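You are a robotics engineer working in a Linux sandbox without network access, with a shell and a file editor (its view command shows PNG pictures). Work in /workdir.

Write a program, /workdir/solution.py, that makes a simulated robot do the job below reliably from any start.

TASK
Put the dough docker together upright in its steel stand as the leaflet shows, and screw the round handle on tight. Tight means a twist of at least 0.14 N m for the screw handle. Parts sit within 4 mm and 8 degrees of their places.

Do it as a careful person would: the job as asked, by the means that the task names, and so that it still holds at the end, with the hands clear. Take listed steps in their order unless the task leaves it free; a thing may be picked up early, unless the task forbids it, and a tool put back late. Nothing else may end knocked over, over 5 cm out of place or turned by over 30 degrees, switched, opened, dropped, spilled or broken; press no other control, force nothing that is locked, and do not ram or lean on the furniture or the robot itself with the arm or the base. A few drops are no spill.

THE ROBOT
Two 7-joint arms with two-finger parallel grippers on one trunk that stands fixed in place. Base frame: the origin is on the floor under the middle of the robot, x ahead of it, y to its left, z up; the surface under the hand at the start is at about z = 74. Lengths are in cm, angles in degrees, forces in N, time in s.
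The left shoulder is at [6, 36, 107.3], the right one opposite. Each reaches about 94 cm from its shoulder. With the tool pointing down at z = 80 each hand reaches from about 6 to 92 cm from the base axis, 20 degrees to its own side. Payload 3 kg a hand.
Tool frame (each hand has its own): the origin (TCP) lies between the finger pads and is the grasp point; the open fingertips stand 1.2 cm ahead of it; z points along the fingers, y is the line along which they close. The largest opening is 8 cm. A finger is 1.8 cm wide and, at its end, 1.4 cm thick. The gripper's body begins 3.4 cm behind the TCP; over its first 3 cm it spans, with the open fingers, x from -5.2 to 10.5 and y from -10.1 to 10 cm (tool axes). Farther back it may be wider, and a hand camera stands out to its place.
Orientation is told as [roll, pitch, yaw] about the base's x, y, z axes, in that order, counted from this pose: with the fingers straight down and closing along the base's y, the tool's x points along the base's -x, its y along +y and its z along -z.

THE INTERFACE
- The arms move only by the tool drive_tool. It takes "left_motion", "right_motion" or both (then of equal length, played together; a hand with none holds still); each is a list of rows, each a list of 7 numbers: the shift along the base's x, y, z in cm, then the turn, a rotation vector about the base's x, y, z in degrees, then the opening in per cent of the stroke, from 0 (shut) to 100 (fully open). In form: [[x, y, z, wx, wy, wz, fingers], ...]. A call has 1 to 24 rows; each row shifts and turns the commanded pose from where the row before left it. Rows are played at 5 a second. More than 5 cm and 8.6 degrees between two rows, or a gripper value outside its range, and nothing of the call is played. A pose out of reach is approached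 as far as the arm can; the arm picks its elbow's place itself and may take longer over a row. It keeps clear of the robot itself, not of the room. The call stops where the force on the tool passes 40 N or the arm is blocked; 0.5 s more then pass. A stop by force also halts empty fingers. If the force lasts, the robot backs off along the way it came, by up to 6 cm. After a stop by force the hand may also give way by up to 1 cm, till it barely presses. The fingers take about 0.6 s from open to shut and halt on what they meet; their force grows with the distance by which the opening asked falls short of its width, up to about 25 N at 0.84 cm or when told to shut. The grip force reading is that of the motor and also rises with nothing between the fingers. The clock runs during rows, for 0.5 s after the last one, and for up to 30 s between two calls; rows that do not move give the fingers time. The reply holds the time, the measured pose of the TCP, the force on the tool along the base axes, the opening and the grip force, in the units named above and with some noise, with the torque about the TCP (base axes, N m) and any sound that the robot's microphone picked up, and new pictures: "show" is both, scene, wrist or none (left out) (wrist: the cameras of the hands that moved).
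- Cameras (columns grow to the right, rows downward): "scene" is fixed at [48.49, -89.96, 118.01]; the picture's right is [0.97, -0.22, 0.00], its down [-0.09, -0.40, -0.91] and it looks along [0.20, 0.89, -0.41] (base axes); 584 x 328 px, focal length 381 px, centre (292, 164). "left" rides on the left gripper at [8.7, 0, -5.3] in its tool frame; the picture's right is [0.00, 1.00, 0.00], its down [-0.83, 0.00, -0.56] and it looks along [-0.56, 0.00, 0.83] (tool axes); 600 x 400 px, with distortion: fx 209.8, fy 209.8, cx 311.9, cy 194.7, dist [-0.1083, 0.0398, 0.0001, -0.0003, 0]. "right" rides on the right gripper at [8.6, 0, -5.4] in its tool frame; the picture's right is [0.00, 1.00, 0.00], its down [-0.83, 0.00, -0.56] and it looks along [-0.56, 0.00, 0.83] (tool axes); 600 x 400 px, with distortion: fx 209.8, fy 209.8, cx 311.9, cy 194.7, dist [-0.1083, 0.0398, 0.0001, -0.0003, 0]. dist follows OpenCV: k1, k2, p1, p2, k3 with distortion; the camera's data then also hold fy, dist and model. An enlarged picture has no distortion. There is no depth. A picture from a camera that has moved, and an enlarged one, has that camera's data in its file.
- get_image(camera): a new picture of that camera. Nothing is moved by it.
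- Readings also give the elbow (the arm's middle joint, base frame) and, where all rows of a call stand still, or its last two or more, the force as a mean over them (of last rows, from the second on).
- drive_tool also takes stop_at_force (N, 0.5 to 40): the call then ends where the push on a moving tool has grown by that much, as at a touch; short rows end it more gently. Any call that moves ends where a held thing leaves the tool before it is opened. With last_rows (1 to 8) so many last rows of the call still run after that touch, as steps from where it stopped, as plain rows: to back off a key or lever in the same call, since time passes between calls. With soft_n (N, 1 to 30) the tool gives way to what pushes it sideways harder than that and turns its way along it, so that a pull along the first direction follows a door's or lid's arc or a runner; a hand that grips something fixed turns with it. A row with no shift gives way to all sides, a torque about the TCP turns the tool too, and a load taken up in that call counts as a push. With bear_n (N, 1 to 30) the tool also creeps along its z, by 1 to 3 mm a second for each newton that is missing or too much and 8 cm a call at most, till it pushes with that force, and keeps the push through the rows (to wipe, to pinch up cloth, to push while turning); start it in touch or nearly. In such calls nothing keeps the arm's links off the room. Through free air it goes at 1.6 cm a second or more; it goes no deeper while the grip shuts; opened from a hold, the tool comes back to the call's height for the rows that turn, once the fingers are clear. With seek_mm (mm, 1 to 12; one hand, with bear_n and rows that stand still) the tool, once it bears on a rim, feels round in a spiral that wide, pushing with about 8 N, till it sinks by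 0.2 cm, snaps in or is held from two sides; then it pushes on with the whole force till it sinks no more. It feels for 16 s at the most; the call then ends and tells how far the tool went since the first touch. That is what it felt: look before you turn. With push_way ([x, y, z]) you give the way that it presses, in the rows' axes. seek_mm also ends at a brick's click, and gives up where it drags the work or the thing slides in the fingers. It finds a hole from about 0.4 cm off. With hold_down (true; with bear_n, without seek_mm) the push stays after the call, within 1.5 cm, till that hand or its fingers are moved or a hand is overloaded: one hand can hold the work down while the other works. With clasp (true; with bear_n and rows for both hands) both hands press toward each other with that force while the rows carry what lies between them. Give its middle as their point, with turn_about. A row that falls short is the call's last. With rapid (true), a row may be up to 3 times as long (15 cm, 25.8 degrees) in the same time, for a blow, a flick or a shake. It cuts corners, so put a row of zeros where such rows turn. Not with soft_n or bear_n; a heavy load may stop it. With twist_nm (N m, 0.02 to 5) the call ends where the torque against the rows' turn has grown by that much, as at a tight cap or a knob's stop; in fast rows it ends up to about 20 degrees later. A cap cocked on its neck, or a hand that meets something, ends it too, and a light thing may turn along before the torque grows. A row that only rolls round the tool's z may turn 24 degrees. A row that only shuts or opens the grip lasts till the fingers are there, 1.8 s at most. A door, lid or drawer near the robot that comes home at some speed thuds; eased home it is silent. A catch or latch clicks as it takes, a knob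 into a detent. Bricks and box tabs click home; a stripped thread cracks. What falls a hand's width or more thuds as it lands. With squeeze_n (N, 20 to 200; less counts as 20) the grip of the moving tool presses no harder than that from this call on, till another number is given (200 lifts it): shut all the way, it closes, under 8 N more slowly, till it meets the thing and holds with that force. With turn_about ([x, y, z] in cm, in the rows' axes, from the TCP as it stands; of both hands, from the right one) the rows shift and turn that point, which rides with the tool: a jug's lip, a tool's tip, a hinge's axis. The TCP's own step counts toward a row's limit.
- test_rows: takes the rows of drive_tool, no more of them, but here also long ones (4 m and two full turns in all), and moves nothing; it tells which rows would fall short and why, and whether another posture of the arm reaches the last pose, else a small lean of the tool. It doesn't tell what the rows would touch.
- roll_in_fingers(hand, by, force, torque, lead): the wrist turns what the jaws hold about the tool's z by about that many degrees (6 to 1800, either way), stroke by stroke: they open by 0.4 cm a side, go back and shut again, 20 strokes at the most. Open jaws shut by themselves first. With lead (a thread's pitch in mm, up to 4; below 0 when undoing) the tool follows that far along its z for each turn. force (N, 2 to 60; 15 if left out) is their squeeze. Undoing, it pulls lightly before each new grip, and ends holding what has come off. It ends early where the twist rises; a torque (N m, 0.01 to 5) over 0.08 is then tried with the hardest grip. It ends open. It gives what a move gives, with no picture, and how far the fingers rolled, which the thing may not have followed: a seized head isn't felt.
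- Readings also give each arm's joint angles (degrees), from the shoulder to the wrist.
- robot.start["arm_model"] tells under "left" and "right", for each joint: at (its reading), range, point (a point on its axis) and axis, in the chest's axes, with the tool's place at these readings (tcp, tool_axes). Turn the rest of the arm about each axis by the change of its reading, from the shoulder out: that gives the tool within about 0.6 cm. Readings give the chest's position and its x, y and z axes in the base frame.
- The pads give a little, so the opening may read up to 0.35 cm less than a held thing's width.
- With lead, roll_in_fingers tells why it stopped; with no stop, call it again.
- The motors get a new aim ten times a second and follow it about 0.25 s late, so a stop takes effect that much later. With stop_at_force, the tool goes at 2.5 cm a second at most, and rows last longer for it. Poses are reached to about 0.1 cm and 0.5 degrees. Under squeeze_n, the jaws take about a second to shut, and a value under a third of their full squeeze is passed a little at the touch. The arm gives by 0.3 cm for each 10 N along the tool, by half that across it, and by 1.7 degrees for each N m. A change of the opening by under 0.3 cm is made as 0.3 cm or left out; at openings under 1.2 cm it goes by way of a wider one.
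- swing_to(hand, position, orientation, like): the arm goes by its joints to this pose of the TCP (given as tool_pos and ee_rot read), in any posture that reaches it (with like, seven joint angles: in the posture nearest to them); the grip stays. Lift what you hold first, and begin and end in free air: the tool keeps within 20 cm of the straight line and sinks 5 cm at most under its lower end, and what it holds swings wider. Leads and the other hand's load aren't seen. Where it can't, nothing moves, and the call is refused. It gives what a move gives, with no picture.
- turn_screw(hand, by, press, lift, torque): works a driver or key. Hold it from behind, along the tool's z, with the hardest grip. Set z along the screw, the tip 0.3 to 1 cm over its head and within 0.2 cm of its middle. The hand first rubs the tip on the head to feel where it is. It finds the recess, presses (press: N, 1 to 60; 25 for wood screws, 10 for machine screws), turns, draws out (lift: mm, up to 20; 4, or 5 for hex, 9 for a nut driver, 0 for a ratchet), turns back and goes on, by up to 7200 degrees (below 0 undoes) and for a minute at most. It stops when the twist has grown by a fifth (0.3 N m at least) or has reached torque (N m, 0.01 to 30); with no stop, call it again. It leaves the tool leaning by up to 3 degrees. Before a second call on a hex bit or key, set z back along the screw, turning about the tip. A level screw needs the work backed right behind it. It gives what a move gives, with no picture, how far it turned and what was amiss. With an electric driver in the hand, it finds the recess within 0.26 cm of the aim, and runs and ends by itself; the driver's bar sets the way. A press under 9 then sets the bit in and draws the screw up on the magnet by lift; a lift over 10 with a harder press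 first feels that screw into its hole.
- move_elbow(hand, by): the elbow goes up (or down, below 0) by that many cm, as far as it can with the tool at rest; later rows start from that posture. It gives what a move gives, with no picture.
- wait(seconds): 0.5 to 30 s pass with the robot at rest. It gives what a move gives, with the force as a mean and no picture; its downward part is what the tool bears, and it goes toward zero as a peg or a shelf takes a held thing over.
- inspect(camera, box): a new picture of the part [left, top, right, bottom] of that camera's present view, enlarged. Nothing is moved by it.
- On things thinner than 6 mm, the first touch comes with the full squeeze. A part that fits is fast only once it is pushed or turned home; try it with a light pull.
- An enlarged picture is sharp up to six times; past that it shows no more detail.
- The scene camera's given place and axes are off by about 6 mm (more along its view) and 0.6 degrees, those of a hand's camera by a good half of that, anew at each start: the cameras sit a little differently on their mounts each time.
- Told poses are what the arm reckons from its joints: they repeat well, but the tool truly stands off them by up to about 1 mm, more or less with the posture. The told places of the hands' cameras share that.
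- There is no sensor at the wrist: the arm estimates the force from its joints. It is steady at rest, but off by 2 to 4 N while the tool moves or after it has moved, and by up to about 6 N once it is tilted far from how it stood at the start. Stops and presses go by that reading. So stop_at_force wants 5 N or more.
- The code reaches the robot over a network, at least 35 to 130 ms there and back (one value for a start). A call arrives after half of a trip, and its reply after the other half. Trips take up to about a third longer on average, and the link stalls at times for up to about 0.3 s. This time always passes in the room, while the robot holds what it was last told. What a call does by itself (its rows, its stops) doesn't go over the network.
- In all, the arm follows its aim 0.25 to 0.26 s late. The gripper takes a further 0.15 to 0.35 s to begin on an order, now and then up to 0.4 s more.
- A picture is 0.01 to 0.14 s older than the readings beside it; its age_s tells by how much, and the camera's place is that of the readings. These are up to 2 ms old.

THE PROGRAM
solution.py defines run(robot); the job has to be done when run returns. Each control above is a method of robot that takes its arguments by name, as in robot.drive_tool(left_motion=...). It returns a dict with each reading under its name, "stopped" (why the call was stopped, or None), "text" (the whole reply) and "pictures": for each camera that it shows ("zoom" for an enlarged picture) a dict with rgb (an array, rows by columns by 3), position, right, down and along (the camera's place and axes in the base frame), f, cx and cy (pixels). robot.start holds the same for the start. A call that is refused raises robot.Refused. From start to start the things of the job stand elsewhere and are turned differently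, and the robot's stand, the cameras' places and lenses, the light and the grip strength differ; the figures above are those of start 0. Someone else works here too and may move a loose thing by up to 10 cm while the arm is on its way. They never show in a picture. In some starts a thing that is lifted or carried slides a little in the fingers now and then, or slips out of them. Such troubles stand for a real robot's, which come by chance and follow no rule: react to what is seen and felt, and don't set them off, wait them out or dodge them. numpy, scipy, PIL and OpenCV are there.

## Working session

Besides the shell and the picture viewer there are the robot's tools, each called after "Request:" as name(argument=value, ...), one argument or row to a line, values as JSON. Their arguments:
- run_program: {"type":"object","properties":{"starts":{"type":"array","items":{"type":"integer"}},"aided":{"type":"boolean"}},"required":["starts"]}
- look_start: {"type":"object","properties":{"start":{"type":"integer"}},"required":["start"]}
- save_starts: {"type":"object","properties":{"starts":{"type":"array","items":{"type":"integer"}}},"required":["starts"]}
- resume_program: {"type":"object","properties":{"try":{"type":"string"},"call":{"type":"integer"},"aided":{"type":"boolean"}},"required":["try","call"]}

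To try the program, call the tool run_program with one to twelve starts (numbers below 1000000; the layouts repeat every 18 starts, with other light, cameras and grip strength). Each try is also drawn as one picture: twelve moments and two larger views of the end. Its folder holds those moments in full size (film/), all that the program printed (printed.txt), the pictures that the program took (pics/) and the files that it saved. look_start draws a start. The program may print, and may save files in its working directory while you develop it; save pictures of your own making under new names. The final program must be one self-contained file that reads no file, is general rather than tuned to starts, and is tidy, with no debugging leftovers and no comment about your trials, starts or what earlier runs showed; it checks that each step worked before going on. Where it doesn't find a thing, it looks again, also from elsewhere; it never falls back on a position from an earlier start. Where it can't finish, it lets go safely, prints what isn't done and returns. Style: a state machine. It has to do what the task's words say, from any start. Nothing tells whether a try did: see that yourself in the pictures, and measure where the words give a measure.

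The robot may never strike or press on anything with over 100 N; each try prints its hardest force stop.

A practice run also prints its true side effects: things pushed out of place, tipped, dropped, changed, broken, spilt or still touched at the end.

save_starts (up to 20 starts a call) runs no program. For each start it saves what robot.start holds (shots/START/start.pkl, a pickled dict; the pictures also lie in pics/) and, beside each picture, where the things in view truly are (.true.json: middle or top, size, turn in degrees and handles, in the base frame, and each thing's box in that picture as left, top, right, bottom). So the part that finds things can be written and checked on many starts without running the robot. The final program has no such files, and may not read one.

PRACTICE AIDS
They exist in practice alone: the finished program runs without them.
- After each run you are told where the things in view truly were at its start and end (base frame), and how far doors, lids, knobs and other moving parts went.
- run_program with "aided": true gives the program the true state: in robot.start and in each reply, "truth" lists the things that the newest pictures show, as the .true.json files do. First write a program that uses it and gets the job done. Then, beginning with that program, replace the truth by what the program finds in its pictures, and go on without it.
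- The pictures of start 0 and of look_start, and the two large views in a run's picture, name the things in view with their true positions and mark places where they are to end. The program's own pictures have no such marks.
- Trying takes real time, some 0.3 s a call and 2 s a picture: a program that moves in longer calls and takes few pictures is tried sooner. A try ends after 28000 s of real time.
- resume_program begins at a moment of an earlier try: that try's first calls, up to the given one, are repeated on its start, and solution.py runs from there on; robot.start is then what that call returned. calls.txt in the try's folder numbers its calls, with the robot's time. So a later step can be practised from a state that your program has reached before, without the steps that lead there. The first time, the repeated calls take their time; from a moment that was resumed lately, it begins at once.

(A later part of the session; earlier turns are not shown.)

Request:
run_program(
  starts=[70,71,72,73,74,75,76,77,78,79,80,81],
  aided=true,
)

```text
start 70: the program ran to its end; ended at 794 s after 438 calls; force stops 0; side effects: none; picture: runs/028_start70/film.png
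truly, at the start (base frame, cm): docker axle middle [70.5, -27.0, 85.0], turned -90.0 degrees; guide wheel middle [51.2, -30.9, 75.4], turned -125.0 degrees; pin wheel middle [57.0, 12.5, 75.9], turned -93.0 degrees; spacer middle [76.2, -22.8, 75.0], turned 96.0 degrees; pin wheel middle [49.4, 23.9, 74.7], turned 81.0 degrees; spacer middle [60.6, -43.3, 75.1], turned 9.0 degrees; pin wheel middle [73.2, 16.4, 75.9], turned 91.0 degrees; spacer middle [65.2, -40.7, 75.7], turned -79.0 degrees; pin wheel middle [67.5, 23.7, 75.9], turned 83.0 degrees; guide wheel middle [51.4, -42.5, 75.5], turned 175.0 degrees; screw handle middle [72.8, -33.0, 76.4], turned -101.0 degrees; axle board middle [63.5, -32.5, 76.1], turned -90.0 degrees; docker stand middle [64.5, -8.5, 76.6], turned -90.0 degrees; docker leaflet middle [90.0, -8.5, 87.3], turned -90.0 degrees; pin wheel board middle [64.8, 15.1, 75.0], turned -90.0 degrees
truly, at the end (base frame, cm): docker axle middle [64.5, -8.5, 84.8], turned -92.0 degrees; guide wheel middle [64.5, -8.5, 83.1], turned -43.0 degrees; pin wheel middle [64.5, -8.5, 84.3], turned 178.0 degrees; spacer middle [64.5, -8.5, 85.5], turned 95.0 degrees; pin wheel middle [64.5, -8.5, 91.4], turned 147.0 degrees; spacer middle [64.5, -8.5, 90.2], turned -45.0 degrees; pin wheel middle [64.5, -8.5, 86.7], turned 57.0 degrees; spacer middle [64.5, -8.5, 87.9], turned -86.0 degrees; pin wheel middle [64.5, -8.5, 89.0], turned 58.0 degrees; guide wheel middle [64.5, -8.5, 92.6], turned -114.0 degrees; screw handle middle [64.5, -8.5, 96.8], turned -23.0 degrees; axle board middle [63.5, -32.5, 76.1], turned -90.0 degrees; pin wheel board middle [64.8, 15.1, 75.0], turned -90.0 degrees; sprinkles middle [43.5, 69.5, 77.3], turned 0.0 degrees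; docker stand middle [64.5, -8.5, 76.6], turned -90.0 degrees
Step 1: the axle is in place.
Step 2: the guide wheel is in place.
Step 3: the pin wheel is in place.
Step 4: the spacer is in place.
Setback: the pin wheel is not where it was.
Step 5: the pin wheel is in place.
Step 6: the spacer is in place.
Step 7: the pin wheel is in place.
Step 8: the spacer is in place.
Step 9: the pin wheel is in place.
Step 10: the guide wheel is in place.
Step 11: the handle is in place.
Done: the docker is together and its handle is tight.

start 71: the program ran to its end; ended at 697 s after 413 calls; force stops 0; side effects: none; picture: runs/028_start71/film.png
truly, at the start (base frame, cm): docker axle middle [70.2, -11.6, 85.0], turned -90.0 degrees; guide wheel middle [52.2, -11.9, 75.7], turned -94.0 degrees; pin wheel middle [52.7, 27.7, 75.1], turned -105.0 degrees; spacer middle [64.7, -28.3, 74.5], turned 179.0 degrees; pin wheel middle [55.5, 35.7, 75.9], turned 106.0 degrees; spacer middle [71.5, -26.9, 75.7], turned 89.0 degrees; pin wheel middle [71.9, 23.9, 75.9], turned -155.0 degrees; spacer middle [66.7, -24.1, 75.7], turned 86.0 degrees; pin wheel middle [66.0, 38.5, 75.9], turned 102.0 degrees; guide wheel middle [58.7, -31.9, 74.5], turned -174.0 degrees; screw handle middle [73.9, -20.8, 76.4], turned -7.0 degrees; axle board middle [63.1, -17.1, 76.1], turned -90.0 degrees; pin wheel board middle [64.7, 32.2, 75.0], turned -90.0 degrees; docker stand middle [64.5, 6.5, 76.6], turned -90.0 degrees; docker leaflet middle [90.8, 5.9, 87.3], turned -89.0 degrees
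truly, at the end (base frame, cm): docker axle middle [64.5, 6.5, 84.8], turned -90.0 degrees; guide wheel middle [64.4, 6.5, 83.1], turned -83.0 degrees; pin wheel middle [64.4, 6.5, 86.7], turned -179.0 degrees; spacer middle [64.4, 6.5, 90.2], turned 103.0 degrees; pin wheel middle [64.4, 6.5, 89.0], turned 90.0 degrees; spacer middle [64.4, 6.5, 87.9], turned 130.0 degrees; pin wheel middle [64.4, 6.5, 84.3], turned -149.0 degrees; spacer middle [64.5, 6.5, 85.5], turned 127.0 degrees; pin wheel middle [64.4, 6.5, 91.4], turned 90.0 degrees; guide wheel middle [64.5, 6.5, 92.6], turned 93.0 degrees; screw handle middle [64.5, 6.5, 96.8], turned -102.0 degrees; pin wheel board middle [64.7, 32.2, 75.0], turned -90.0 degrees; axle board middle [63.1, -17.1, 76.1], turned -90.0 degrees
Step 1: the axle is in place.
Step 2: the guide wheel is in place.
Step 3: the pin wheel is in place.
Step 4: the spacer is in place.
Step 5: the pin wheel is in place.
Step 6: the spacer is in place.
Step 7: the pin wheel is in place.
Step 8: the spacer is in place.
Step 9: the pin wheel is in place.
Step 10: the guide wheel is in place.
Setback: the handle slipped out of the fingers.
Step 11: the handle is in place.
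Done: the docker is together and its handle is tight.

start 72: the program ran to its end; ended at 738 s after 411 calls; force stops 0; side effects: none; picture: runs/028_start72/film.png
truly, at the start (base frame, cm): docker axle middle [76.4, -26.9, 85.0], turned -92.0 degrees; guide wheel middle [57.4, -31.8, 75.6], turned 12.0 degrees; pin wheel middle [78.4, 15.0, 75.9], turned 12.0 degrees; spacer middle [77.9, -31.2, 75.7], turned 56.0 degrees; pin wheel middle [53.1, 22.6, 74.7], turned 158.0 degrees; spacer middle [77.2, -39.8, 75.7], turned 6.0 degrees; pin wheel middle [68.9, 12.9, 75.9], turned 16.0 degrees; spacer middle [80.9, -24.3, 75.7], turned 114.0 degrees; pin wheel middle [68.5, 22.2, 75.9], turned 51.0 degrees; guide wheel middle [48.5, -40.6, 74.5], turned -44.0 degrees; screw handle middle [63.0, -16.5, 75.2], turned -116.0 degrees; docker stand middle [69.5, -8.5, 76.6], turned -90.0 degrees; axle board middle [69.2, -32.2, 76.1], turned -92.0 degrees; pin wheel board middle [68.5, 15.5, 75.0], turned -90.0 degrees; docker leaflet middle [95.6, -8.1, 87.3], turned -89.0 degrees
truly, at the end (base frame, cm): docker axle middle [69.5, -8.5, 84.8], turned -93.0 degrees; guide wheel middle [69.5, -8.5, 83.1], turned 114.0 degrees; pin wheel middle [69.5, -8.5, 86.7], turned -32.0 degrees; spacer middle [69.5, -8.5, 87.9], turned 140.0 degrees; pin wheel middle [69.5, -8.5, 91.4], turned -32.0 degrees; spacer middle [69.5, -8.5, 90.2], turned 80.0 degrees; pin wheel middle [69.5, -8.5, 84.3], turned 119.0 degrees; spacer middle [69.5, -8.5, 85.5], turned 119.0 degrees; pin wheel middle [69.5, -8.5, 89.0], turned -122.0 degrees; guide wheel middle [69.5, -8.5, 92.6], turned 48.0 degrees; screw handle middle [69.5, -8.5, 96.8], turned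 136.0 degrees; axle board middle [69.2, -32.2, 76.1], turned -92.0 degrees; sprinkles middle [48.5, 69.5, 77.3], turned 0.0 degrees; pin wheel board middle [68.5, 15.5, 75.0], turned -90.0 degrees
Step 1: the axle is in place.
Step 2: the guide wheel is in place.
Step 3: the pin wheel is in place.
Step 4: the spacer is in place.
Step 5: the pin wheel is in place.
Step 6: the spacer is in place.
Step 7: the pin wheel is in place.
Step 8: the spacer is in place.
Step 9: the pin wheel is in place.
Setback: the guide wheel is not where it was.
Step 10: the guide wheel is in place.
Step 11: the handle is in place.
Done: the docker is together and its handle is tight.

start 73: the program ran to its end; ended at 715 s after 381 calls; force stops 0; side effects: none; picture: runs/028_start73/film.png
truly, at the start (base frame, cm): docker axle middle [70.5, -22.0, 85.0], turned -90.0 degrees; guide wheel middle [53.4, -24.1, 75.7], turned 81.0 degrees; pin wheel middle [58.8, 10.9, 75.9], turned -139.0 degrees; spacer middle [61.2, -16.8, 75.2], turned -36.0 degrees; pin wheel middle [48.3, 26.1, 74.7], turned 23.0 degrees; spacer middle [61.7, -38.2, 75.1], turned -164.0 degrees; pin wheel middle [68.3, 10.7, 75.9], turned 136.0 degrees; spacer middle [77.9, -33.9, 74.5], turned 56.0 degrees; pin wheel middle [64.1, 23.8, 75.9], turned 146.0 degrees; guide wheel middle [55.1, -36.3, 75.7], turned 104.0 degrees; screw handle middle [64.8, -29.5, 76.4], turned -74.0 degrees; axle board middle [63.5, -27.5, 76.1], turned -90.0 degrees; pin wheel board middle [62.7, 19.8, 75.0], turned -90.0 degrees; docker stand middle [64.5, -3.5, 76.6], turned -90.0 degrees; docker leaflet middle [90.9, -8.2, 87.3], turned -91.0 degrees
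truly, at the end (base frame, cm): docker axle middle [64.5, -3.5, 84.8], turned -90.0 degrees; guide wheel middle [64.4, -3.5, 83.1], turned 95.0 degrees; pin wheel middle [64.5, -3.5, 86.7], turned -179.0 degrees; spacer middle [64.5, -3.6, 85.5], turned 58.0 degrees; pin wheel middle [64.5, -3.5, 91.4], turned -29.0 degrees; spacer middle [64.5, -3.5, 90.2], turned -93.0 degrees; pin wheel middle [64.5, -3.6, 84.3], turned 121.0 degrees; spacer middle [64.5, -3.5, 87.9], turned 80.0 degrees; pin wheel middle [64.5, -3.5, 89.0], turned 121.0 degrees; guide wheel middle [64.5, -3.5, 92.6], turned 118.0 degrees; screw handle middle [64.5, -3.5, 96.8], turned 124.0 degrees; axle board middle [63.5, -27.5, 76.1], turned -90.0 degrees; pin wheel board middle [62.7, 19.8, 75.0], turned -90.0 degrees
Step 1: the axle is in place.
Step 2: the guide wheel is in place.
Step 3: the pin wheel is in place.
Step 4: the spacer is in place.
Step 5: the pin wheel is in place.
Step 6: the spacer is in place.
Step 7: the pin wheel is in place.
Step 8: the spacer is in place.
Step 9: the pin wheel is in place.
Step 10: the guide wheel is in place.
Step 11: the handle is in place.
Done: the docker is together and its handle is tight.

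start 74: the program did not end by itself; ended at 446 s after 340 calls; force stops 0; side effects: docker pins is still touched; picture: runs/028_start74/film.png
truly, at the start (base frame, cm): docker axle middle [70.4, -16.5, 85.0], turned -89.0 degrees; guide wheel middle [56.7, -11.8, 75.6], turned 81.0 degrees; pin wheel middle [61.4, 17.1, 75.9], turned 155.0 degrees; spacer middle [50.3, -17.8, 75.0], turned 74.0 degrees; pin wheel middle [55.0, 35.0, 75.7], turned -117.0 degrees; spacer middle [63.6, -24.1, 75.7], turned 166.0 degrees; pin wheel middle [72.4, 22.2, 75.9], turned -49.0 degrees; spacer middle [74.1, -13.1, 75.7], turned 5.0 degrees; pin wheel middle [70.5, 30.9, 75.9], turned 10.0 degrees; guide wheel middle [51.8, -27.7, 75.7], turned 26.0 degrees; screw handle middle [72.3, -21.4, 76.4], turned 119.0 degrees; pin wheel board middle [62.9, 25.2, 75.0], turned -84.0 degrees; axle board middle [63.5, -22.1, 76.1], turned -89.0 degrees; docker stand middle [64.5, 1.5, 76.6], turned -90.0 degrees
truly, at the end (base frame, cm): docker axle middle [64.5, 1.5, 84.8], turned -90.0 degrees; guide wheel middle [64.4, 1.5, 83.1], turned 27.0 degrees; pin wheel middle [64.4, 1.5, 84.3], turned 121.0 degrees; spacer middle [64.5, 1.5, 87.9], turned -10.0 degrees; pin wheel middle [69.0, 0.0, 98.4], turned 121.0 degrees; spacer middle [64.4, 1.5, 90.3], turned 133.0 degrees; pin wheel middle [64.4, 1.5, 86.7], turned -90.0 degrees; spacer middle [64.4, 1.5, 85.5], turned 13.0 degrees; pin wheel middle [64.4, 1.5, 89.1], turned -30.0 degrees; guide wheel middle [51.8, -27.7, 75.7], turned 26.0 degrees; screw handle middle [72.3, -21.3, 76.4], turned 119.0 degrees; docker stand middle [64.5, 1.5, 76.6], turned -90.0 degrees; docker leaflet middle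 [90.6, -0.5, 87.3], turned -89.0 degrees; axle board middle [63.5, -22.1, 76.1], turned -89.0 degrees; pin wheel board middle [62.9, 25.2, 75.0], turned -84.0 degrees
Step 1: the axle is in place.
Step 2: the guide wheel is in place.
Setback: the pin wheel is not where it was.
Step 3: the pin wheel is in place.
Step 4: the spacer is in place.
Step 5: the pin wheel is in place.
Step 6: the spacer is in place.
Step 7: the pin wheel is in place.
Step 8: the spacer is in place.

start 75: the program ran to its end; ended at 868 s after 488 calls; force stops 0; side effects: none; picture: runs/028_start75/film.png
truly, at the start (base frame, cm): docker axle middle [75.9, -28.3, 85.0], turned -92.0 degrees; guide wheel middle [79.3, -42.0, 75.7], turned 152.0 degrees; pin wheel middle [65.0, 10.2, 75.9], turned -43.0 degrees; spacer middle [64.4, -34.2, 75.7], turned -101.0 degrees; pin wheel middle [64.8, 30.7, 74.7], turned -124.0 degrees; spacer middle [80.0, -25.7, 75.7], turned 25.0 degrees; pin wheel middle [79.1, 11.4, 75.4], turned -161.0 degrees; spacer middle [71.3, -38.7, 75.7], turned -56.0 degrees; pin wheel middle [71.3, 21.7, 75.9], turned -89.0 degrees; guide wheel middle [59.5, -39.8, 75.7], turned -165.0 degrees; screw handle middle [71.1, -33.2, 76.4], turned 111.0 degrees; axle board middle [68.8, -33.6, 76.1], turned -92.0 degrees; docker stand middle [69.5, -8.5, 76.6], turned -90.0 degrees; pin wheel board middle [67.4, 17.1, 75.0], turned -89.0 degrees; docker leaflet middle [95.3, -11.3, 87.3], turned -93.0 degrees
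truly, at the end (base frame, cm): docker axle middle [69.5, -8.5, 84.8], turned -90.0 degrees; guide wheel middle [69.5, -8.5, 92.6], turned 131.0 degrees; pin wheel middle [69.5, -8.5, 84.3], turned -60.0 degrees; spacer middle [69.5, -8.5, 87.9], turned -85.0 degrees; pin wheel middle [69.5, -8.5, 91.4], turned -60.0 degrees; spacer middle [69.5, -8.5, 85.5], turned 17.0 degrees; pin wheel middle [69.5, -8.6, 86.7], turned 125.0 degrees; spacer middle [69.5, -8.5, 90.2], turned 10.0 degrees; pin wheel middle [69.5, -8.5, 89.0], turned -30.0 degrees; guide wheel middle [69.5, -8.5, 83.1], turned -134.0 degrees; screw handle middle [69.5, -8.5, 96.8], turned 75.0 degrees; axle board middle [68.8, -33.6, 76.1], turned -92.0 degrees; pin wheel board middle [67.4, 17.1, 75.0], turned -89.0 degrees; sprinkles middle [48.5, 69.5, 77.3], turned 0.0 degrees
Step 1: the axle is in place.
Setback: the guide wheel slipped out of the fingers.
Step 2: the guide wheel is in place.
Step 3: the pin wheel is in place.
Step 4: the spacer is in place.
Step 5: the pin wheel is in place.
Step 6: the spacer is in place.
Step 7: the pin wheel is in place.
The handle is in the way of the spacer and is taken first.
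Setback: the spacer is not where it was.
Step 8: the spacer is in place.
Step 9: the pin wheel is in place.
Setback: the guide wheel slipped out of the fingers.
Step 10: the guide wheel is in place.
Step 11: the handle is in place.
Done: the docker is together and its handle is tight.

start 76: the program ran to its end; ended at 635 s after 367 calls; force stops 0; side effects: none; picture: runs/028_start76/film.png
truly, at the start (base frame, cm): docker axle middle [70.5, -22.0, 85.0], turned -90.0 degrees; guide wheel middle [66.5, -37.2, 75.7], turned -178.0 degrees; pin wheel middle [57.5, 16.1, 75.9], turned -81.0 degrees; spacer middle [65.4, -21.0, 75.7], turned 59.0 degrees; pin wheel middle [48.3, 27.0, 74.7], turned 89.0 degrees; spacer middle [58.5, -22.8, 75.7], turned 105.0 degrees; pin wheel middle [74.0, 16.4, 75.9], turned 159.0 degrees; spacer middle [74.0, -35.5, 75.7], turned -21.0 degrees; pin wheel middle [63.1, 30.5, 75.9], turned -37.0 degrees; guide wheel middle [45.5, -31.6, 74.5], turned 164.0 degrees; screw handle middle [59.8, -33.2, 76.4], turned 36.0 degrees; pin wheel board middle [62.6, 22.0, 75.0], turned -81.0 degrees; axle board middle [63.5, -27.5, 76.1], turned -90.0 degrees; docker stand middle [64.5, -3.5, 76.6], turned -90.0 degrees; docker leaflet middle [90.0, 1.8, 87.3], turned -88.0 degrees
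truly, at the end (base frame, cm): docker axle middle [64.5, -3.5, 84.8], turned -90.0 degrees; guide wheel middle [64.5, -3.5, 83.1], turned -141.0 degrees; pin wheel middle [64.5, -3.4, 84.3], turned -118.0 degrees; spacer middle [64.5, -3.4, 85.5], turned 96.0 degrees; pin wheel middle [64.5, -3.5, 91.4], turned 31.0 degrees; spacer middle [64.5, -3.4, 87.9], turned 85.0 degrees; pin wheel middle [64.5, -3.4, 86.7], turned 121.0 degrees; spacer middle [64.5, -3.5, 90.2], turned 10.0 degrees; pin wheel middle [64.5, -3.5, 89.0], turned -119.0 degrees; guide wheel middle [64.5, -3.5, 92.6], turned 152.0 degrees; screw handle middle [64.5, -3.5, 96.8], turned -87.0 degrees; axle board middle [63.5, -27.5, 76.1], turned -90.0 degrees; pin wheel board middle [62.6, 22.0, 75.0], turned -81.0 degrees
Step 1: the axle is in place.
Step 2: the guide wheel is in place.
Step 3: the pin wheel is in place.
Step 4: the spacer is in place.
Step 5: the pin wheel is in place.
Step 6: the spacer is in place.
Step 7: the pin wheel is in place.
Step 8: the spacer is in place.
Step 9: the pin wheel is in place.
Step 10: the guide wheel is in place.
Step 11: the handle is in place.
Done: the docker is together and its handle is tight.

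start 77: the program ran to its end; ended at 634 s after 362 calls; force stops 0; side effects: none; picture: runs/028_start77/film.png
truly, at the start (base frame, cm): docker axle middle [70.5, -27.0, 85.0], turned -90.0 degrees; guide wheel middle [51.4, -24.8, 75.5], turned -121.0 degrees; pin wheel middle [56.7, 5.7, 75.9], turned 8.0 degrees; spacer middle [63.0, -38.7, 75.7], turned -70.0 degrees; pin wheel middle [47.7, 18.2, 74.7], turned 66.0 degrees; spacer middle [67.4, -42.0, 75.7], turned 51.0 degrees; pin wheel middle [73.0, 10.0, 75.9], turned -180.0 degrees; spacer middle [74.7, -37.3, 75.7], turned -151.0 degrees; pin wheel middle [66.8, 23.0, 75.9], turned -54.0 degrees; guide wheel middle [52.6, -34.7, 75.7], turned 115.0 degrees; screw handle middle [54.9, -49.7, 75.2], turned -131.0 degrees; pin wheel board middle [63.5, 15.5, 75.0], turned -90.0 degrees; axle board middle [63.5, -32.5, 76.1], turned -90.0 degrees; docker stand middle [64.5, -8.5, 76.6], turned -90.0 degrees
truly, at the end (base frame, cm): docker axle middle [64.5, -8.5, 84.8], turned -90.0 degrees; guide wheel middle [64.5, -8.5, 83.1], turned -21.0 degrees; pin wheel middle [64.5, -8.5, 84.3], turned -29.0 degrees; spacer middle [64.5, -8.5, 85.5], turned -127.0 degrees; pin wheel middle [64.5, -8.5, 91.4], turned 31.0 degrees; spacer middle [64.5, -8.5, 90.2], turned 71.0 degrees; pin wheel middle [64.5, -8.5, 86.7], turned 150.0 degrees; spacer middle [64.5, -8.5, 87.9], turned -131.0 degrees; pin wheel middle [64.5, -8.5, 89.0], turned -59.0 degrees; guide wheel middle [64.5, -8.5, 92.6], turned 143.0 degrees; screw handle middle [64.5, -8.5, 96.8], turned -43.0 degrees; axle board middle [63.5, -32.5, 76.1], turned -90.0 degrees; pin wheel board middle [63.5, 15.5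, 75.0], turned -90.0 degrees; sprinkles middle [43.5, 69.5, 77.3], turned 0.0 degrees; docker stand middle [64.5, -8.5, 76.6], turned -90.0 degrees
Step 1: the axle is in place.
Step 2: the guide wheel is in place.
Step 3: the pin wheel is in place.
Step 4: the spacer is in place.
Step 5: the pin wheel is in place.
Step 6: the spacer is in place.
Step 7: the pin wheel is in place.
Step 8: the spacer is in place.
Step 9: the pin wheel is in place.
Step 10: the guide wheel is in place.
Step 11: the handle is in place.
Done: the docker is together and its handle is tight.

start 78: the program ran to its end; ended at 1125 s after 556 calls; force stops 0; side effects: none; picture: runs/028_start78/film.png
truly, at the start (base frame, cm): docker axle middle [75.0, -22.4, 85.0], turned -88.0 degrees; guide wheel middle [56.9, -23.0, 75.7], turned -13.0 degrees; pin wheel middle [66.4, 13.3, 75.9], turned 100.0 degrees; spacer middle [64.3, -26.0, 75.7], turned 150.0 degrees; pin wheel middle [63.8, 33.0, 75.0], turned -51.0 degrees; spacer middle [81.0, -21.1, 74.5], turned 81.0 degrees; pin wheel middle [76.8, 16.8, 75.9], turned 176.0 degrees; spacer middle [80.6, -25.3, 74.5], turned 29.0 degrees; pin wheel middle [78.0, 29.0, 75.9], turned -47.0 degrees; guide wheel middle [61.3, -36.3, 75.7], turned -139.0 degrees; screw handle middle [76.1, -36.7, 76.4], turned 116.0 degrees; pin wheel board middle [69.1, 21.5, 75.0], turned -85.0 degrees; axle board middle [68.1, -28.1, 76.1], turned -88.0 degrees; docker stand middle [69.5, -3.5, 76.6], turned -90.0 degrees; docker leaflet middle [95.2, -5.0, 87.3], turned -93.0 degrees
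truly, at the end (base frame, cm): docker axle middle [69.5, -3.5, 84.8], turned -91.0 degrees; guide wheel middle [69.5, -3.5, 83.1], turned -58.0 degrees; pin wheel middle [69.5, -3.5, 84.3], turned 93.0 degrees; spacer middle [69.5, -3.5, 87.9], turned -178.0 degrees; pin wheel middle [69.5, -3.5, 91.4], turned -176.0 degrees; spacer middle [69.5, -3.5, 85.5], turned 126.0 degrees; pin wheel middle [69.5, -3.5, 86.7], turned 154.0 degrees; spacer middle [69.5, -3.5, 90.2], turned 49.0 degrees; pin wheel middle [69.5, -3.5, 89.0], turned -56.0 degrees; guide wheel middle [69.5, -3.5, 92.6], turned -78.0 degrees; screw handle middle [69.5, -3.5, 96.8], turned -73.0 degrees; axle board middle [68.1, -28.1, 76.1], turned -88.0 degrees; pin wheel board middle [69.1, 21.5, 75.0], turned -85.0 degrees
Step 1: the axle is in place.
Step 2: the guide wheel is in place.
Step 3: the pin wheel is in place.
Step 4: the spacer is in place.
Step 5: the pin wheel is in place.
Step 6: the spacer is in place.
Step 7: the pin wheel is in place.
Step 8: the spacer is in place.
Step 9: the pin wheel is in place.
Step 10: the guide wheel is in place.
Setback: the handle is not screwed home.
Setback: the handle is not screwed home.
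Setback: the handle is not screwed home.
Setback: the handle is not screwed home.
Setback: the handle is not screwed home.
Setback: the handle is not screwed home.
Setback: the handle is not screwed home.
Setback: the handle is not screwed home.
Setback: the handle is not screwed home.
Setback: the handle is not screwed home.
Not done: handle.

start 79: the program ran to its end; ended at 747 s after 438 calls; force stops 0; side effects: none; picture: runs/028_start79/film.png
truly, at the start (base frame, cm): docker axle middle [75.5, -22.0, 85.0], turned -90.0 degrees; guide wheel middle [80.1, -37.6, 75.5], turned 84.0 degrees; pin wheel middle [60.6, 13.0, 75.9], turned -94.0 degrees; spacer middle [61.1, -26.8, 75.7], turned -106.0 degrees; pin wheel middle [58.8, 31.7, 75.4], turned -86.0 degrees; spacer middle [55.9, -29.0, 75.0], turned 159.0 degrees; pin wheel middle [77.9, 9.3, 75.4], turned -34.0 degrees; spacer middle [79.6, -20.8, 75.7], turned 176.0 degrees; pin wheel middle [74.2, 27.4, 75.9], turned -19.0 degrees; guide wheel middle [61.8, -34.4, 75.7], turned 8.0 degrees; screw handle middle [67.6, -29.1, 76.4], turned -70.0 degrees; pin wheel board middle [68.5, 20.5, 75.0], turned -90.0 degrees; axle board middle [68.5, -27.5, 76.1], turned -90.0 degrees; docker stand middle [69.5, -3.5, 76.6], turned -90.0 degrees
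truly, at the end (base frame, cm): docker axle middle [69.5, -3.5, 84.8], turned -89.0 degrees; guide wheel middle [69.5, -3.5, 92.6], turned -151.0 degrees; pin wheel middle [69.5, -3.5, 86.7], turned -118.0 degrees; spacer middle [69.5, -3.4, 87.9], turned -82.0 degrees; pin wheel middle [69.5, -3.5, 91.4], turned 152.0 degrees; spacer middle [69.5, -3.5, 90.2], turned -111.0 degrees; pin wheel middle [69.5, -3.5, 84.3], turned -60.0 degrees; spacer middle [69.5, -3.5, 85.5], turned 146.0 degrees; pin wheel middle [69.5, -3.5, 89.0], turned -88.0 degrees; guide wheel middle [69.5, -3.5, 83.1], turned 140.0 degrees; screw handle middle [69.5, -3.5, 96.8], turned -26.0 degrees; axle board middle [68.5, -27.5, 76.1], turned -90.0 degrees; pin wheel board middle [68.5, 20.5, 75.0], turned -90.0 degrees
Step 1: the axle is in place.
Setback: the guide wheel slipped out of the fingers.
Step 2: the guide wheel is in place.
Step 3: the pin wheel is in place.
Step 4: the spacer is in place.
Step 5: the pin wheel is in place.
Step 6: the spacer is in place.
Step 7: the pin wheel is in place.
Setback: the spacer is not where it was.
Step 8: the spacer is in place.
Step 9: the pin wheel is in place.
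Step 10: the guide wheel is in place.
Step 11: the handle is in place.
Done: the docker is together and its handle is tight.

start 80: the program ran to its end; ended at 691 s after 381 calls; force stops 0; side effects: none; picture: runs/028_start80/film.png
truly, at the start (base frame, cm): docker axle middle [70.5, -27.0, 85.0], turned -90.0 degrees; guide wheel middle [60.4, -23.1, 75.7], turned 174.0 degrees; pin wheel middle [56.9, 9.3, 75.9], turned -85.0 degrees; spacer middle [66.0, -42.1, 75.7], turned 28.0 degrees; pin wheel middle [54.8, 23.9, 75.9], turned -76.0 degrees; spacer middle [66.0, -31.4, 75.7], turned -90.0 degrees; pin wheel middle [70.4, 10.5, 75.9], turned 135.0 degrees; spacer middle [52.4, -31.8, 75.7], turned 53.0 degrees; pin wheel middle [67.9, 26.2, 75.5], turned 179.0 degrees; guide wheel middle [51.4, -39.0, 75.5], turned 45.0 degrees; screw handle middle [58.9, -33.6, 76.4], turned -152.0 degrees; pin wheel board middle [62.4, 14.8, 75.0], turned -85.0 degrees; axle board middle [63.5, -32.5, 76.1], turned -90.0 degrees; docker stand middle [64.5, -8.5, 76.6], turned -90.0 degrees
truly, at the end (base frame, cm): docker axle middle [64.5, -8.5, 84.8], turned -90.0 degrees; guide wheel middle [64.6, -8.5, 83.1], turned -165.0 degrees; pin wheel middle [64.6, -8.5, 84.3], turned -119.0 degrees; spacer middle [64.6, -8.5, 90.2], turned 62.0 degrees; pin wheel middle [64.5, -8.5, 89.0], turned -30.0 degrees; spacer middle [64.6, -8.4, 85.5], turned -33.0 degrees; pin wheel middle [64.5, -8.5, 86.7], turned 121.0 degrees; spacer middle [64.5, -8.5, 87.9], turned 65.0 degrees; pin wheel middle [64.6, -8.5, 91.4], turned 30.0 degrees; guide wheel middle [64.6, -8.5, 92.6], turned 18.0 degrees; screw handle middle [64.5, -8.5, 96.8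], turned -24.0 degrees; axle board middle [63.5, -32.5, 76.1], turned -90.0 degrees; pin wheel board middle [62.4, 14.8, 75.0], turned -85.0 degrees; sprinkles middle [43.5, 69.5, 77.3], turned 0.0 degrees; docker stand middle [64.5, -8.5, 76.6], turned -90.0 degrees
Step 1: the axle is in place.
Step 2: the guide wheel is in place.
Step 3: the pin wheel is in place.
Step 4: the spacer is in place.
Step 5: the pin wheel is in place.
Step 6: the spacer is in place.
Step 7: the pin wheel is in place.
Step 8: the spacer is in place.
Step 9: the pin wheel is in place.
Step 10: the guide wheel is in place.
Step 11: the handle is in place.
Done: the docker is together and its handle is tight.

start 81: the program ran to its end; ended at 685 s after 374 calls; force stops 0; side effects: none; picture: runs/028_start81/film.png
truly, at the start (base frame, cm): docker axle middle [75.1, -22.6, 85.0], turned -91.0 degrees; guide wheel middle [57.6, -24.7, 75.7], turned -110.0 degrees; pin wheel middle [60.2, 14.3, 75.9], turned -67.0 degrees; spacer middle [64.0, -28.0, 75.7], turned -24.0 degrees; pin wheel middle [63.9, 28.0, 75.9], turned -69.0 degrees; spacer middle [70.7, -35.8, 75.7], turned -108.0 degrees; pin wheel middle [72.3, 10.3, 75.1], turned -100.0 degrees; spacer middle [75.4, -16.9, 74.5], turned -148.0 degrees; pin wheel middle [79.8, 31.7, 75.1], turned -89.0 degrees; guide wheel middle [61.0, -36.3, 75.7], turned 149.0 degrees; screw handle middle [78.1, -31.3, 76.4], turned -107.0 degrees; pin wheel board middle [69.1, 21.4, 75.0], turned -81.0 degrees; axle board middle [68.0, -28.0, 76.1], turned -91.0 degrees; docker stand middle [69.5, -3.5, 76.6], turned -90.0 degrees
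truly, at the end (base frame, cm): docker axle middle [69.5, -3.5, 84.8], turned -90.0 degrees; guide wheel middle [69.5, -3.5, 83.1], turned -135.0 degrees; pin wheel middle [69.4, -3.5, 86.7], turned -90.0 degrees; spacer middle [69.5, -3.5, 87.9], turned -8.0 degrees; pin wheel middle [69.5, -3.5, 89.0], turned -89.0 degrees; spacer middle [69.4, -3.5, 90.2], turned -89.0 degrees; pin wheel middle [69.5, -3.5, 84.3], turned -60.0 degrees; spacer middle [69.4, -3.5, 85.5], turned 178.0 degrees; pin wheel middle [69.5, -3.5, 91.4], turned -179.0 degrees; guide wheel middle [69.5, -3.5, 92.6], turned -147.0 degrees; screw handle middle [69.5, -3.5, 96.8], turned -60.0 degrees; axle board middle [68.0, -28.0, 76.1], turned -91.0 degrees; pin wheel board middle [69.1, 21.4, 75.0], turned -81.0 degrees
Step 1: the axle is in place.
Step 2: the guide wheel is in place.
Step 3: the pin wheel is in place.
Step 4: the spacer is in place.
Step 5: the pin wheel is in place.
Step 6: the spacer is in place.
Step 7: the pin wheel is in place.
Step 8: the spacer is in place.
Step 9: the pin wheel is in place.
Step 10: the guide wheel is in place.
Step 11: the handle is in place.
Done: the docker is together and its handle is tight.
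```

```bash
cd /workdir; ls runs/028_start74 | head -50 | tr '\n' ' '; tail -5 runs/028_start74/printed.txt; tail -12 runs/028_start74/log.txt | cut -c1-250; tail -5 runs/028_start74/calls.txt | cut -c1-300; ls -la runs/028_start74/*.pkl | tail -3; df -h /workdir | tail -1; free -m
```

```text
calls.txt ck_0082.pkl ck_0090.pkl ck_0109.pkl ck_0119.pkl ck_0136.pkl ck_0139.pkl ck_0168.pkl ck_0174.pkl ck_0188.pkl ck_0196.pkl ck_0211.pkl ck_0221.pkl ck_0237.pkl ck_0244.pkl ck_0260.pkl ck_0269.pkl ck_0283.pkl ck_0290.pkl ck_0307.pkl ck_0315.pkl ck_0327.pkl ck_0337.pkl film film.png log.txt pics printed.txt solution.py Step 4: the spacer is in place.
Step 5: the pin wheel is in place.
Step 6: the spacer is in place.
Step 7: the pin wheel is in place.
Step 8: the spacer is in place.
[320 t416]   inhand#54 spacer [319] [ 0.03 -0.02  0.98] moved [ 0.01 -0.02  0.08] [-0.66  0.42 -0.51] scores [0.79 0.79 0.36 0.23 0.28 0.23] gap 2.1
[320 t416]   mouth#55 [316, 318] [64.52  1.49 94.68] axis [-0.  0.  1.] tilt 0.2 yaw 0.1 score 0.60
[323 t420] STATE lower 7
[324 t422]   probe spacer (0, 0) sunk 4.82 of 4.83
[326 t425] STATE verify 7
[327 t425]   fit#56 spacer [326] [64.59  1.55 90.16] axis [-0.01 -0.01  1.  ] tilt 0.8 yaw -0.5 score 0.74 (0.0s)
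[327 t425] STATE choose 8
[327 t425]   plan pin wheel left [54.98 35.   76.58 -8.51 22.37 81.57] held [-0.36  0.    0.86] tau 10 gap 7.2 cost 7.3 without [] (0.4s)
[327 t425] STATE pick 8
[330 t432]   fit#57 pin wheel [59, 62, 329] [55.1  35.   75.69] axis [-0.06  0.55  0.84] tilt 33.4 yaw 132.3 score 0.66 (0.1s)
[337 t440] STATE aim 8
[339 t446]     move_elbow left {'hand': 'left', 'by': 30} pos [68.61, 0.46, 99.16] [0.2, -10.3, -44.7] F [1.3, -0.8, 0.4] T [0.03, 0.38, -0.01] gap 5.24 | None ['left hand out of reach, approached as far as the arm can: row 1']
336 438.6 s drive_tool
337 440.2 s drive_tool
338 445.4 s drive_tool
339 446.3 s move_elbow
340 446.4 s inspect
-rw-r--r-- 1 agent agent 13355129 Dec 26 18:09 runs/028_start74/ck_0315.pkl
-rw-r--r-- 1 agent agent 13355139 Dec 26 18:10 runs/028_start74/ck_0327.pkl
-rw-r--r-- 1 agent agent 10027670 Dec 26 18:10 runs/028_start74/ck_0337.pkl
/dev/vda        252G   51G   31G  63% /
               total        used        free      shared  buff/cache   available
Mem:            3984         382        2827          13        1017        3602
Swap:              0           0           0
```

```bash
cd /workdir; grep -n "STATE screw" runs/028_start78/log.txt | head -2; awk '/STATE lower 10/{f=1} f' runs/028_start78/log.txt | head -50 | cut -c1-330
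```

```text
185:[366 t461] STATE screw 10
197:[392 t674] STATE screw 10
[344 t435] STATE lower 10
[349 t441]     drive_tool right {'stop_at_force': 7} pos [68.89, -3.84, 96.85] [1.1, -79.6, 115.2] F [-2.9, -1.4, -0.2] T [0.2, -0.08, 0.09] gap 2.3 | stopped in row 1 (right hand): the force on the tool changed by as much as was asked; the commanded pose now lies on the row's line, as far along as the tool got ["stopped in row 
[349 t441]   probe handle (0, 0.75) sunk 0.11 of 1.82
[354 t446]     drive_tool right {'stop_at_force': 7} pos [69.53, -3.55, 96.83] [-1.6, -79.7, 117.9] F [-3.9, -1.7, 1.1] T [0.15, -0.1, -0.03] gap 2.3 | stopped in row 1 (right hand): the force on the tool changed by as much as was asked; the commanded pose now lies on the row's line, as far along as the tool got ["stopped in row
[354 t446]   probe handle (0, 0) sunk 0.13 of 1.82
[359 t452]     drive_tool right {'stop_at_force': 7} pos [69.48, -3.38, 96.86] [-1.4, -79.7, 117.1] F [-2.7, -1.5, 0.0] T [0.31, 0.09, 0.1] gap 2.3 | stopped in row 1 (right hand): the force on the tool changed by as much as was asked; the commanded pose now lies on the row's line, as far along as the tool got ["stopped in row 1
[359 t452]   probe handle (0.16, 0) sunk 0.10 of 1.82
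[364 t458]     drive_tool right {'stop_at_force': 7} pos [69.62, -3.71, 96.3] [-1.4, -80.1, 117.3] F [-2.8, -2.2, 0.4] T [0.32, 0.07, 0.09] gap 2.3 | stopped in row 1 (right hand): the force on the tool changed by as much as was asked; the commanded pose now lies on the row's line, as far along as the tool got ["stopped in row 1
[364 t458]   probe handle (-0.16, 0) sunk 0.66 of 1.82
[366 t461] STATE screw 10
[370 t470]     drive_tool right {'bear_n': 5, 'twist_nm': 0.25} pos [69.29, -3.2, 99.04] [0.4, -0.1, -17.6] F [-0.7, -1.6, 3.5] T [0.01, -0.13, -0.01] gap 2.34 | None []
[371 t473] STATE tighten 10
[376 t540]     roll_in_fingers right {'hand': 'right', 'by': 900, 'force': 20, 'torque': 0.25, 'lead': 1.25} pos [69.22, -3.36, 98.82] [0.8, 0.0, -17.5] F [-0.7, 1.1, 0.4] T [-0.07, -0.11, -0.02] gap 3.78 | None ['fingers rolled: 900.0', 'strokes: 6']
[379 t608]     roll_in_fingers right {'hand': 'right', 'by': 900, 'force': 20, 'torque': 0.25, 'lead': 1.25} pos [69.38, -3.34, 98.99] [0.6, -0.4, -17.1] F [-1.4, -1.0, -0.8] T [0.23, 0.04, 0.04] gap 3.78 | None ['fingers rolled: 900.0', 'strokes: 6']
[382 t647]     roll_in_fingers right {'hand': 'right', 'by': 900, 'force': 20, 'torque': 0.25, 'lead': 1.25} pos [69.27, -3.23, 99.12] [0.3, -0.3, 109.2] F [-1.6, -0.8, -1.2] T [0.33, -0.1, -0.05] gap 3.78 | the twist at the wrist rose to the torque asked for ['fingers rolled: 275.0', 'strokes: 4', 'stopped: the twist at the wri
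[385 t665]     roll_in_fingers right {'hand': 'right', 'by': 900, 'force': 20, 'torque': 0.25, 'lead': 1.25} pos [69.31, -3.03, 99.11] [-0.1, -0.2, 91.8] F [-2.7, 0.5, 0.0] T [0.15, -0.24, 0.14] gap 3.78 | the twist at the wrist rose to the torque asked for ['fingers rolled: 18.0', 'strokes: 2', 'stopped: the twist at the wrist 
[387 t668] STATE verify 10
[389 t671]     move_elbow right {'hand': 'right', 'by': 30} pos [68.23, 2.65, 103.97] [0.2, 0.1, 27.6] F [0.0, -0.4, 0.7] T [0.28, -0.22, 0.16] gap 8.0 | None ['right hand out of reach, approached as far as the arm can: row 1']
[392 t674]   fit#57 handle [389, 391] [69.4  -3.46 96.87] axis [-0. -0.  1.] tilt 0.3 yaw -8.2 score 0.72 (0.1s)
[392 t674] SETBACK the handle is not screwed home
[392 t674] STATE recover 10
[392 t674] STATE screw 10
[394 t677]     move_elbow right {'hand': 'right', 'by': 30} pos [69.23, -3.17, 103.58] [-0.1, 0.1, 72.2] F [-1.4, -1.1, 0.3] T [0.33, -0.21, -0.04] gap 8.0 | None ['right hand out of reach, approached as far as the arm can: row 1']
[397 t682]     drive_tool right {'bear_n': 5, 'twist_nm': 0.25} pos [69.47, -3.24, 99.07] [-0.1, -0.2, 64.5] F [0.7, 0.5, 0.3] T [-0.06, 0.31, -0.08] gap 2.34 | stopped in row 2 (right hand): the torque grew by the amount asked; the commanded pose is now the measured one ['stopped in row 2 (right hand): the torque grew by the am
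[398 t684] STATE tighten 10
[403 t702]     roll_in_fingers right {'hand': 'right', 'by': 900, 'force': 20, 'torque': 0.25, 'lead': 1.25} pos [69.43, -3.14, 99.14] [-0.3, -0.3, 40.3] F [-1.4, -0.5, -0.1] T [0.09, -0.06, -0.06] gap 3.74 | the twist at the wrist rose to the torque asked for ['fingers rolled: 18.0', 'strokes: 2', 'stopped: the twist at the wri
[406 t718]     roll_in_fingers right {'hand': 'right', 'by': 900, 'force': 20, 'torque': 0.25, 'lead': 1.25} pos [69.29, -3.24, 99.16] [-0.4, -0.6, 30.5] F [-2.1, 1.7, 0.1] T [-0.16, -0.09, 0.01] gap 3.78 | the twist at the wrist rose to the torque asked for ['fingers rolled: 8.0', 'strokes: 2', 'stopped: the twist at the wrist 
[408 t722] STATE verify 10
[412 t726]   fit#58 handle [409, 411] [69.45 -3.49 96.89] axis [-0. -0.  1.] tilt 0.2 yaw 2.2 score 0.70 (0.1s)
[412 t726] SETBACK the handle is not screwed home
[412 t726] STATE recover 10
[412 t726] STATE screw 10
[414 t729]     move_elbow right {'hand': 'right', 'by': 30} pos [69.3, -3.12, 103.58] [-0.1, 0.1, 72.4] F [-2.0, 0.8, -1.0] T [-0.1, 0.07, 0.11] gap 7.94 | None ['right hand out of reach, approached as far as the arm can: row 1']
[417 t734]     drive_tool right {'bear_n': 5, 'twist_nm': 0.25} pos [69.41, -3.16, 99.06] [-0.3, -0.2, 66.5] F [0.2, 2.6, 2.4] T [-0.12, -0.18, 0.01] gap 2.34 | stopped in row 2 (right hand): the torque grew by the amount asked; the commanded pose is now the measured one ['stopped in row 2 (right hand): the torque grew by the am
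[418 t735] STATE tighten 10
[420 t750]     roll_in_fingers right {'hand': 'right', 'by': 900, 'force': 20, 'torque': 0.25, 'lead': 1.25} pos [69.25, -3.13, 99.14] [-0.4, -0.1, 53.3] F [-1.8, 0.2, 0.0] T [0.17, -0.07, 0.01] gap 3.78 | the twist at the wrist rose to the torque asked for ['fingers rolled: 2.0', 'strokes: 2', 'stopped: the twist at the wrist r
[423 t767]     roll_in_fingers right {'hand': 'right', 'by': 900, 'force': 20, 'torque': 0.25, 'lead': 1.25} pos [69.35, -3.21, 99.12] [-0.4, -0.3, 32.6] F [-2.9, 0.8, -0.6] T [-0.12, -0.28, 0.05] gap 3.78 | the twist at the wrist rose to the torque asked for ['fingers rolled: 18.0', 'strokes: 2', 'stopped: the twist at the wris
[425 t771] STATE verify 10
[429 t774]   fit#59 handle [426, 428] [69.45 -3.47 96.87] axis [-0. -0.  1.] tilt 0.3 yaw 1.4 score 0.73 (0.1s)
[429 t774] SETBACK the handle is not screwed home
[429 t774] STATE recover 10
[429 t774] STATE screw 10
[431 t778]     move_elbow right {'hand': 'right', 'by': 30} pos [69.23, -3.11, 103.62] [-0.1, 0.2, 72.2] F [-1.6, 3.4, -0.4] T [-0.4, 0.07, 0.11] gap 8.0 | None ['right hand out of reach, approached as far as the arm can: row 1']
[434 t782]     drive_tool right {'bear_n': 5, 'twist_nm': 0.25} pos [69.33, -3.15, 99.08] [-0.4, -0.1, 65.1] F [-1.0, 1.8, -1.1] T [-0.11, -0.24, -0.12] gap 2.34 | stopped in row 2 (right hand): the torque grew by the amount asked; the commanded pose is now the measured one ['stopped in row 2 (right hand): the torque grew by the
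[435 t784] STATE tighten 10
[437 t798]     roll_in_fingers right {'hand': 'right', 'by': 900, 'force': 20, 'torque': 0.25, 'lead': 1.25} pos [69.35, -3.14, 99.12] [-0.3, -0.3, 47.9] F [-1.3, 0.7, -1.2] T [0.08, -0.25, 0.15] gap 3.74 | the twist at the wrist rose to the torque asked for ['fingers rolled: 3.0', 'strokes: 2', 'stopped: the twist at the wrist 
[440 t815]     roll_in_fingers right {'hand': 'right', 'by': 900, 'force': 20, 'torque': 0.25, 'lead': 1.25} pos [69.35, -3.22, 99.12] [-0.4, -0.4, 32.5] F [-1.5, -0.3, -0.7] T [-0.03, -0.1, 0.22] gap 3.78 | the twist at the wrist rose to the torque asked for ['fingers rolled: 2.0', 'strokes: 2', 'stopped: the twist at the wrist
[442 t818] STATE verify 10
[446 t822]   fit#60 handle [443, 445] [69.45 -3.46 96.88] axis [-0. -0.  1.] tilt 0.2 yaw 2.4 score 0.71 (0.1s)
[446 t822] SETBACK the handle is not screwed home
```

```bash
cd /workdir; dmesg 2>/dev/null | tail -5; grep -E "mouth|calib " runs/028_start78/log.txt | cut -c1-200; for d in runs/028_start* runs/021_start*; do echo -n "$d: "; grep mouth $d/log.txt | tail -n +2 | sed 's/.*\] \[\([^]]*\)\] axis.*/\1/' | awk '{printf "%s ", $3}'; echo -n " | "; grep -E "fit#.* handle" $d/log.txt | tail -1 | sed 's/.*\] \[\([^]]*\)\] axis.*/\1/' ; done
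```

```text
[7 t6]   calib left [ 0.33 -0.09 -0.2 ] [-0.26  0.05  0.04] score 1.00
[13 t11]   calib right [ 0.45  0.11 -1.1 ] [-0.2  -0.1   0.32] score 1.00
[101 t119]   mouth#16 [96, 99] [69.6  -3.43 73.9 ] axis [0. 0. 1.] tilt 0.0 yaw 0.2 score 0.74
[127 t149]   mouth#20 [123, 125] [69.45 -3.42 94.64] axis [-0.  0.  1.] tilt 0.2 yaw 0.0 score 0.61
[152 t179]   mouth#24 [147, 150] [69.49 -3.42 94.6 ] axis [-0.  0.  1.] tilt 0.1 yaw 0.2 score 0.64
[175 t217]   mouth#28 [171, 173] [69.45 -3.44 94.62] axis [-0. -0.  1.] tilt 0.2 yaw 0.2 score 0.63
[197 t245]   mouth#32 [192, 195] [69.48 -3.44 94.58] axis [-0.  0.  1.] tilt 0.2 yaw 0.2 score 0.63
[222 t274]   mouth#36 [217, 220] [69.42 -3.44 94.64] axis [-0. -0.  1.] tilt 0.2 yaw 0.2 score 0.61
[246 t304]   mouth#40 [241, 244] [69.45 -3.44 94.6 ] axis [0. 0. 1.] tilt 0.2 yaw 0.2 score 0.70
[266 t331]   mouth#44 [262, 264] [69.43 -3.44 94.69] axis [0.   0.01 1.  ] tilt 0.3 yaw 0.2 score 0.67
[290 t362]   mouth#48 [285, 288] [69.47 -3.44 94.66] axis [0. 0. 1.] tilt 0.3 yaw 0.2 score 0.66
[315 t392]   mouth#52 [310, 313] [69.41 -3.43 94.7 ] axis [0. 0. 1.] tilt 0.1 yaw 0.2 score 0.51
[338 t427]   mouth#56 [333, 336] [69.29 -3.16 94.4 ] axis [-0.01 -0.    1.  ] tilt 0.4 yaw 0.2 score 0.63
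runs/028_start70: 94.51 94.52 94.52 94.57 94.52 94.6 94.66 94.72 94.65 94.56  | 64.49 -8.43 96.73
runs/028_start71: 94.58 94.61 94.56 94.55 94.54 94.54 94.64 94.55 94.62 94.53  | 64.45  6.52 96.78
runs/028_start72: 94.57 94.59 94.59 94.61 94.56 94.62 94.63 94.63 94.56 94.56  | 69.52 -8.51 96.81
runs/028_start73: 94.58 94.55 94.6 94.59 94.59 94.66 94.64 94.68 94.65 94.63  | 64.46 -3.5  96.81
runs/028_start74: 94.63 94.6 94.6 94.6 94.6 94.61 94.68  |  72.57 -21.33  76.41
runs/028_start75: 94.58 94.56 94.57 94.67 94.59 94.68 94.67 94.72 94.66 94.69  | 69.49 -8.61 96.81
runs/028_start76: 94.6 94.63 94.65 94.61 94.6 94.61 94.71 94.67 94.69 94.61  | 64.44 -3.47 96.84
runs/028_start77: 94.48 94.53 94.54 94.6 94.52 94.59 94.59 94.57 94.59 94.66  | 64.51 -8.42 96.76
runs/028_start78: 94.64 94.6 94.62 94.58 94.64 94.6 94.69 94.66 94.7 94.4  | 69.44 -3.47 96.89
runs/028_start79: 94.6 94.6 94.64 94.62 94.59 94.59 94.7 94.81 94.68 94.55  | 69.5  -3.49 96.81
runs/028_start80: 94.55 94.55 94.56 94.52 94.54 94.52 94.62 94.55 94.63 94.56  | 64.55 -8.49 96.76
runs/028_start81: 94.61 94.67 94.63 94.64 94.6 94.68 94.63 94.68 94.71 94.68  | 69.48 -3.48 96.81
runs/021_start54: 94.59 94.63 94.61 94.63 94.58 94.62 94.65 94.61 94.67 94.74  | 69.45 -8.4  96.81
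runs/021_start55: 94.58 94.61 94.58 94.55 94.56 94.59 94.53 94.54 94.66 94.64  | 64.52 -3.51 96.77
runs/021_start56: 94.62 94.54 94.6 94.61 94.59 94.58 94.63 94.53 94.71 94.67  | 64.5   1.54 96.85
runs/021_start57: 94.69 94.67 94.69 94.82 94.69 94.57 94.72 94.63 94.75 94.78  | 69.41 -8.41 96.88
runs/021_start58: 94.64 94.65 94.67 94.5 94.61 94.53 94.7 94.52 94.7 94.61  | 64.5  -3.46 96.72
runs/021_start59: 94.45 94.52 94.53 94.59 94.49 94.57 94.61 94.63 94.54 94.63  | 64.55 -8.47 96.74
runs/021_start60: 94.53 94.6 94.53 94.6 94.54 94.62 94.57 94.63 94.58 94.61  | 69.46 -3.46 96.71
runs/021_start61: 94.51 94.59 94.52 94.51 94.5 94.67 94.58 94.64 94.52 94.6  | 69.46 -3.59 96.71
runs/021_start62: 94.62 94.62 94.62 94.58 94.6 94.65 94.64 94.64 94.65  | 68.01 -8.73 75.02
runs/021_start63: 94.55 94.61 94.61 94.54 94.61 94.59 94.68 94.63 94.7 94.74  | 69.53 -3.35 96.83
runs/021_start64: 94.59 94.61 94.61 94.68 94.61 94.67 94.61 94.62 94.63 94.69 94.77 94.74  |  67.76 -10.35  77.69
runs/021_start65: 94.61 94.54 94.62 94.61 94.6 94.61 94.69 94.6 94.7 94.69  | 69.54 -3.5  96.8 
```

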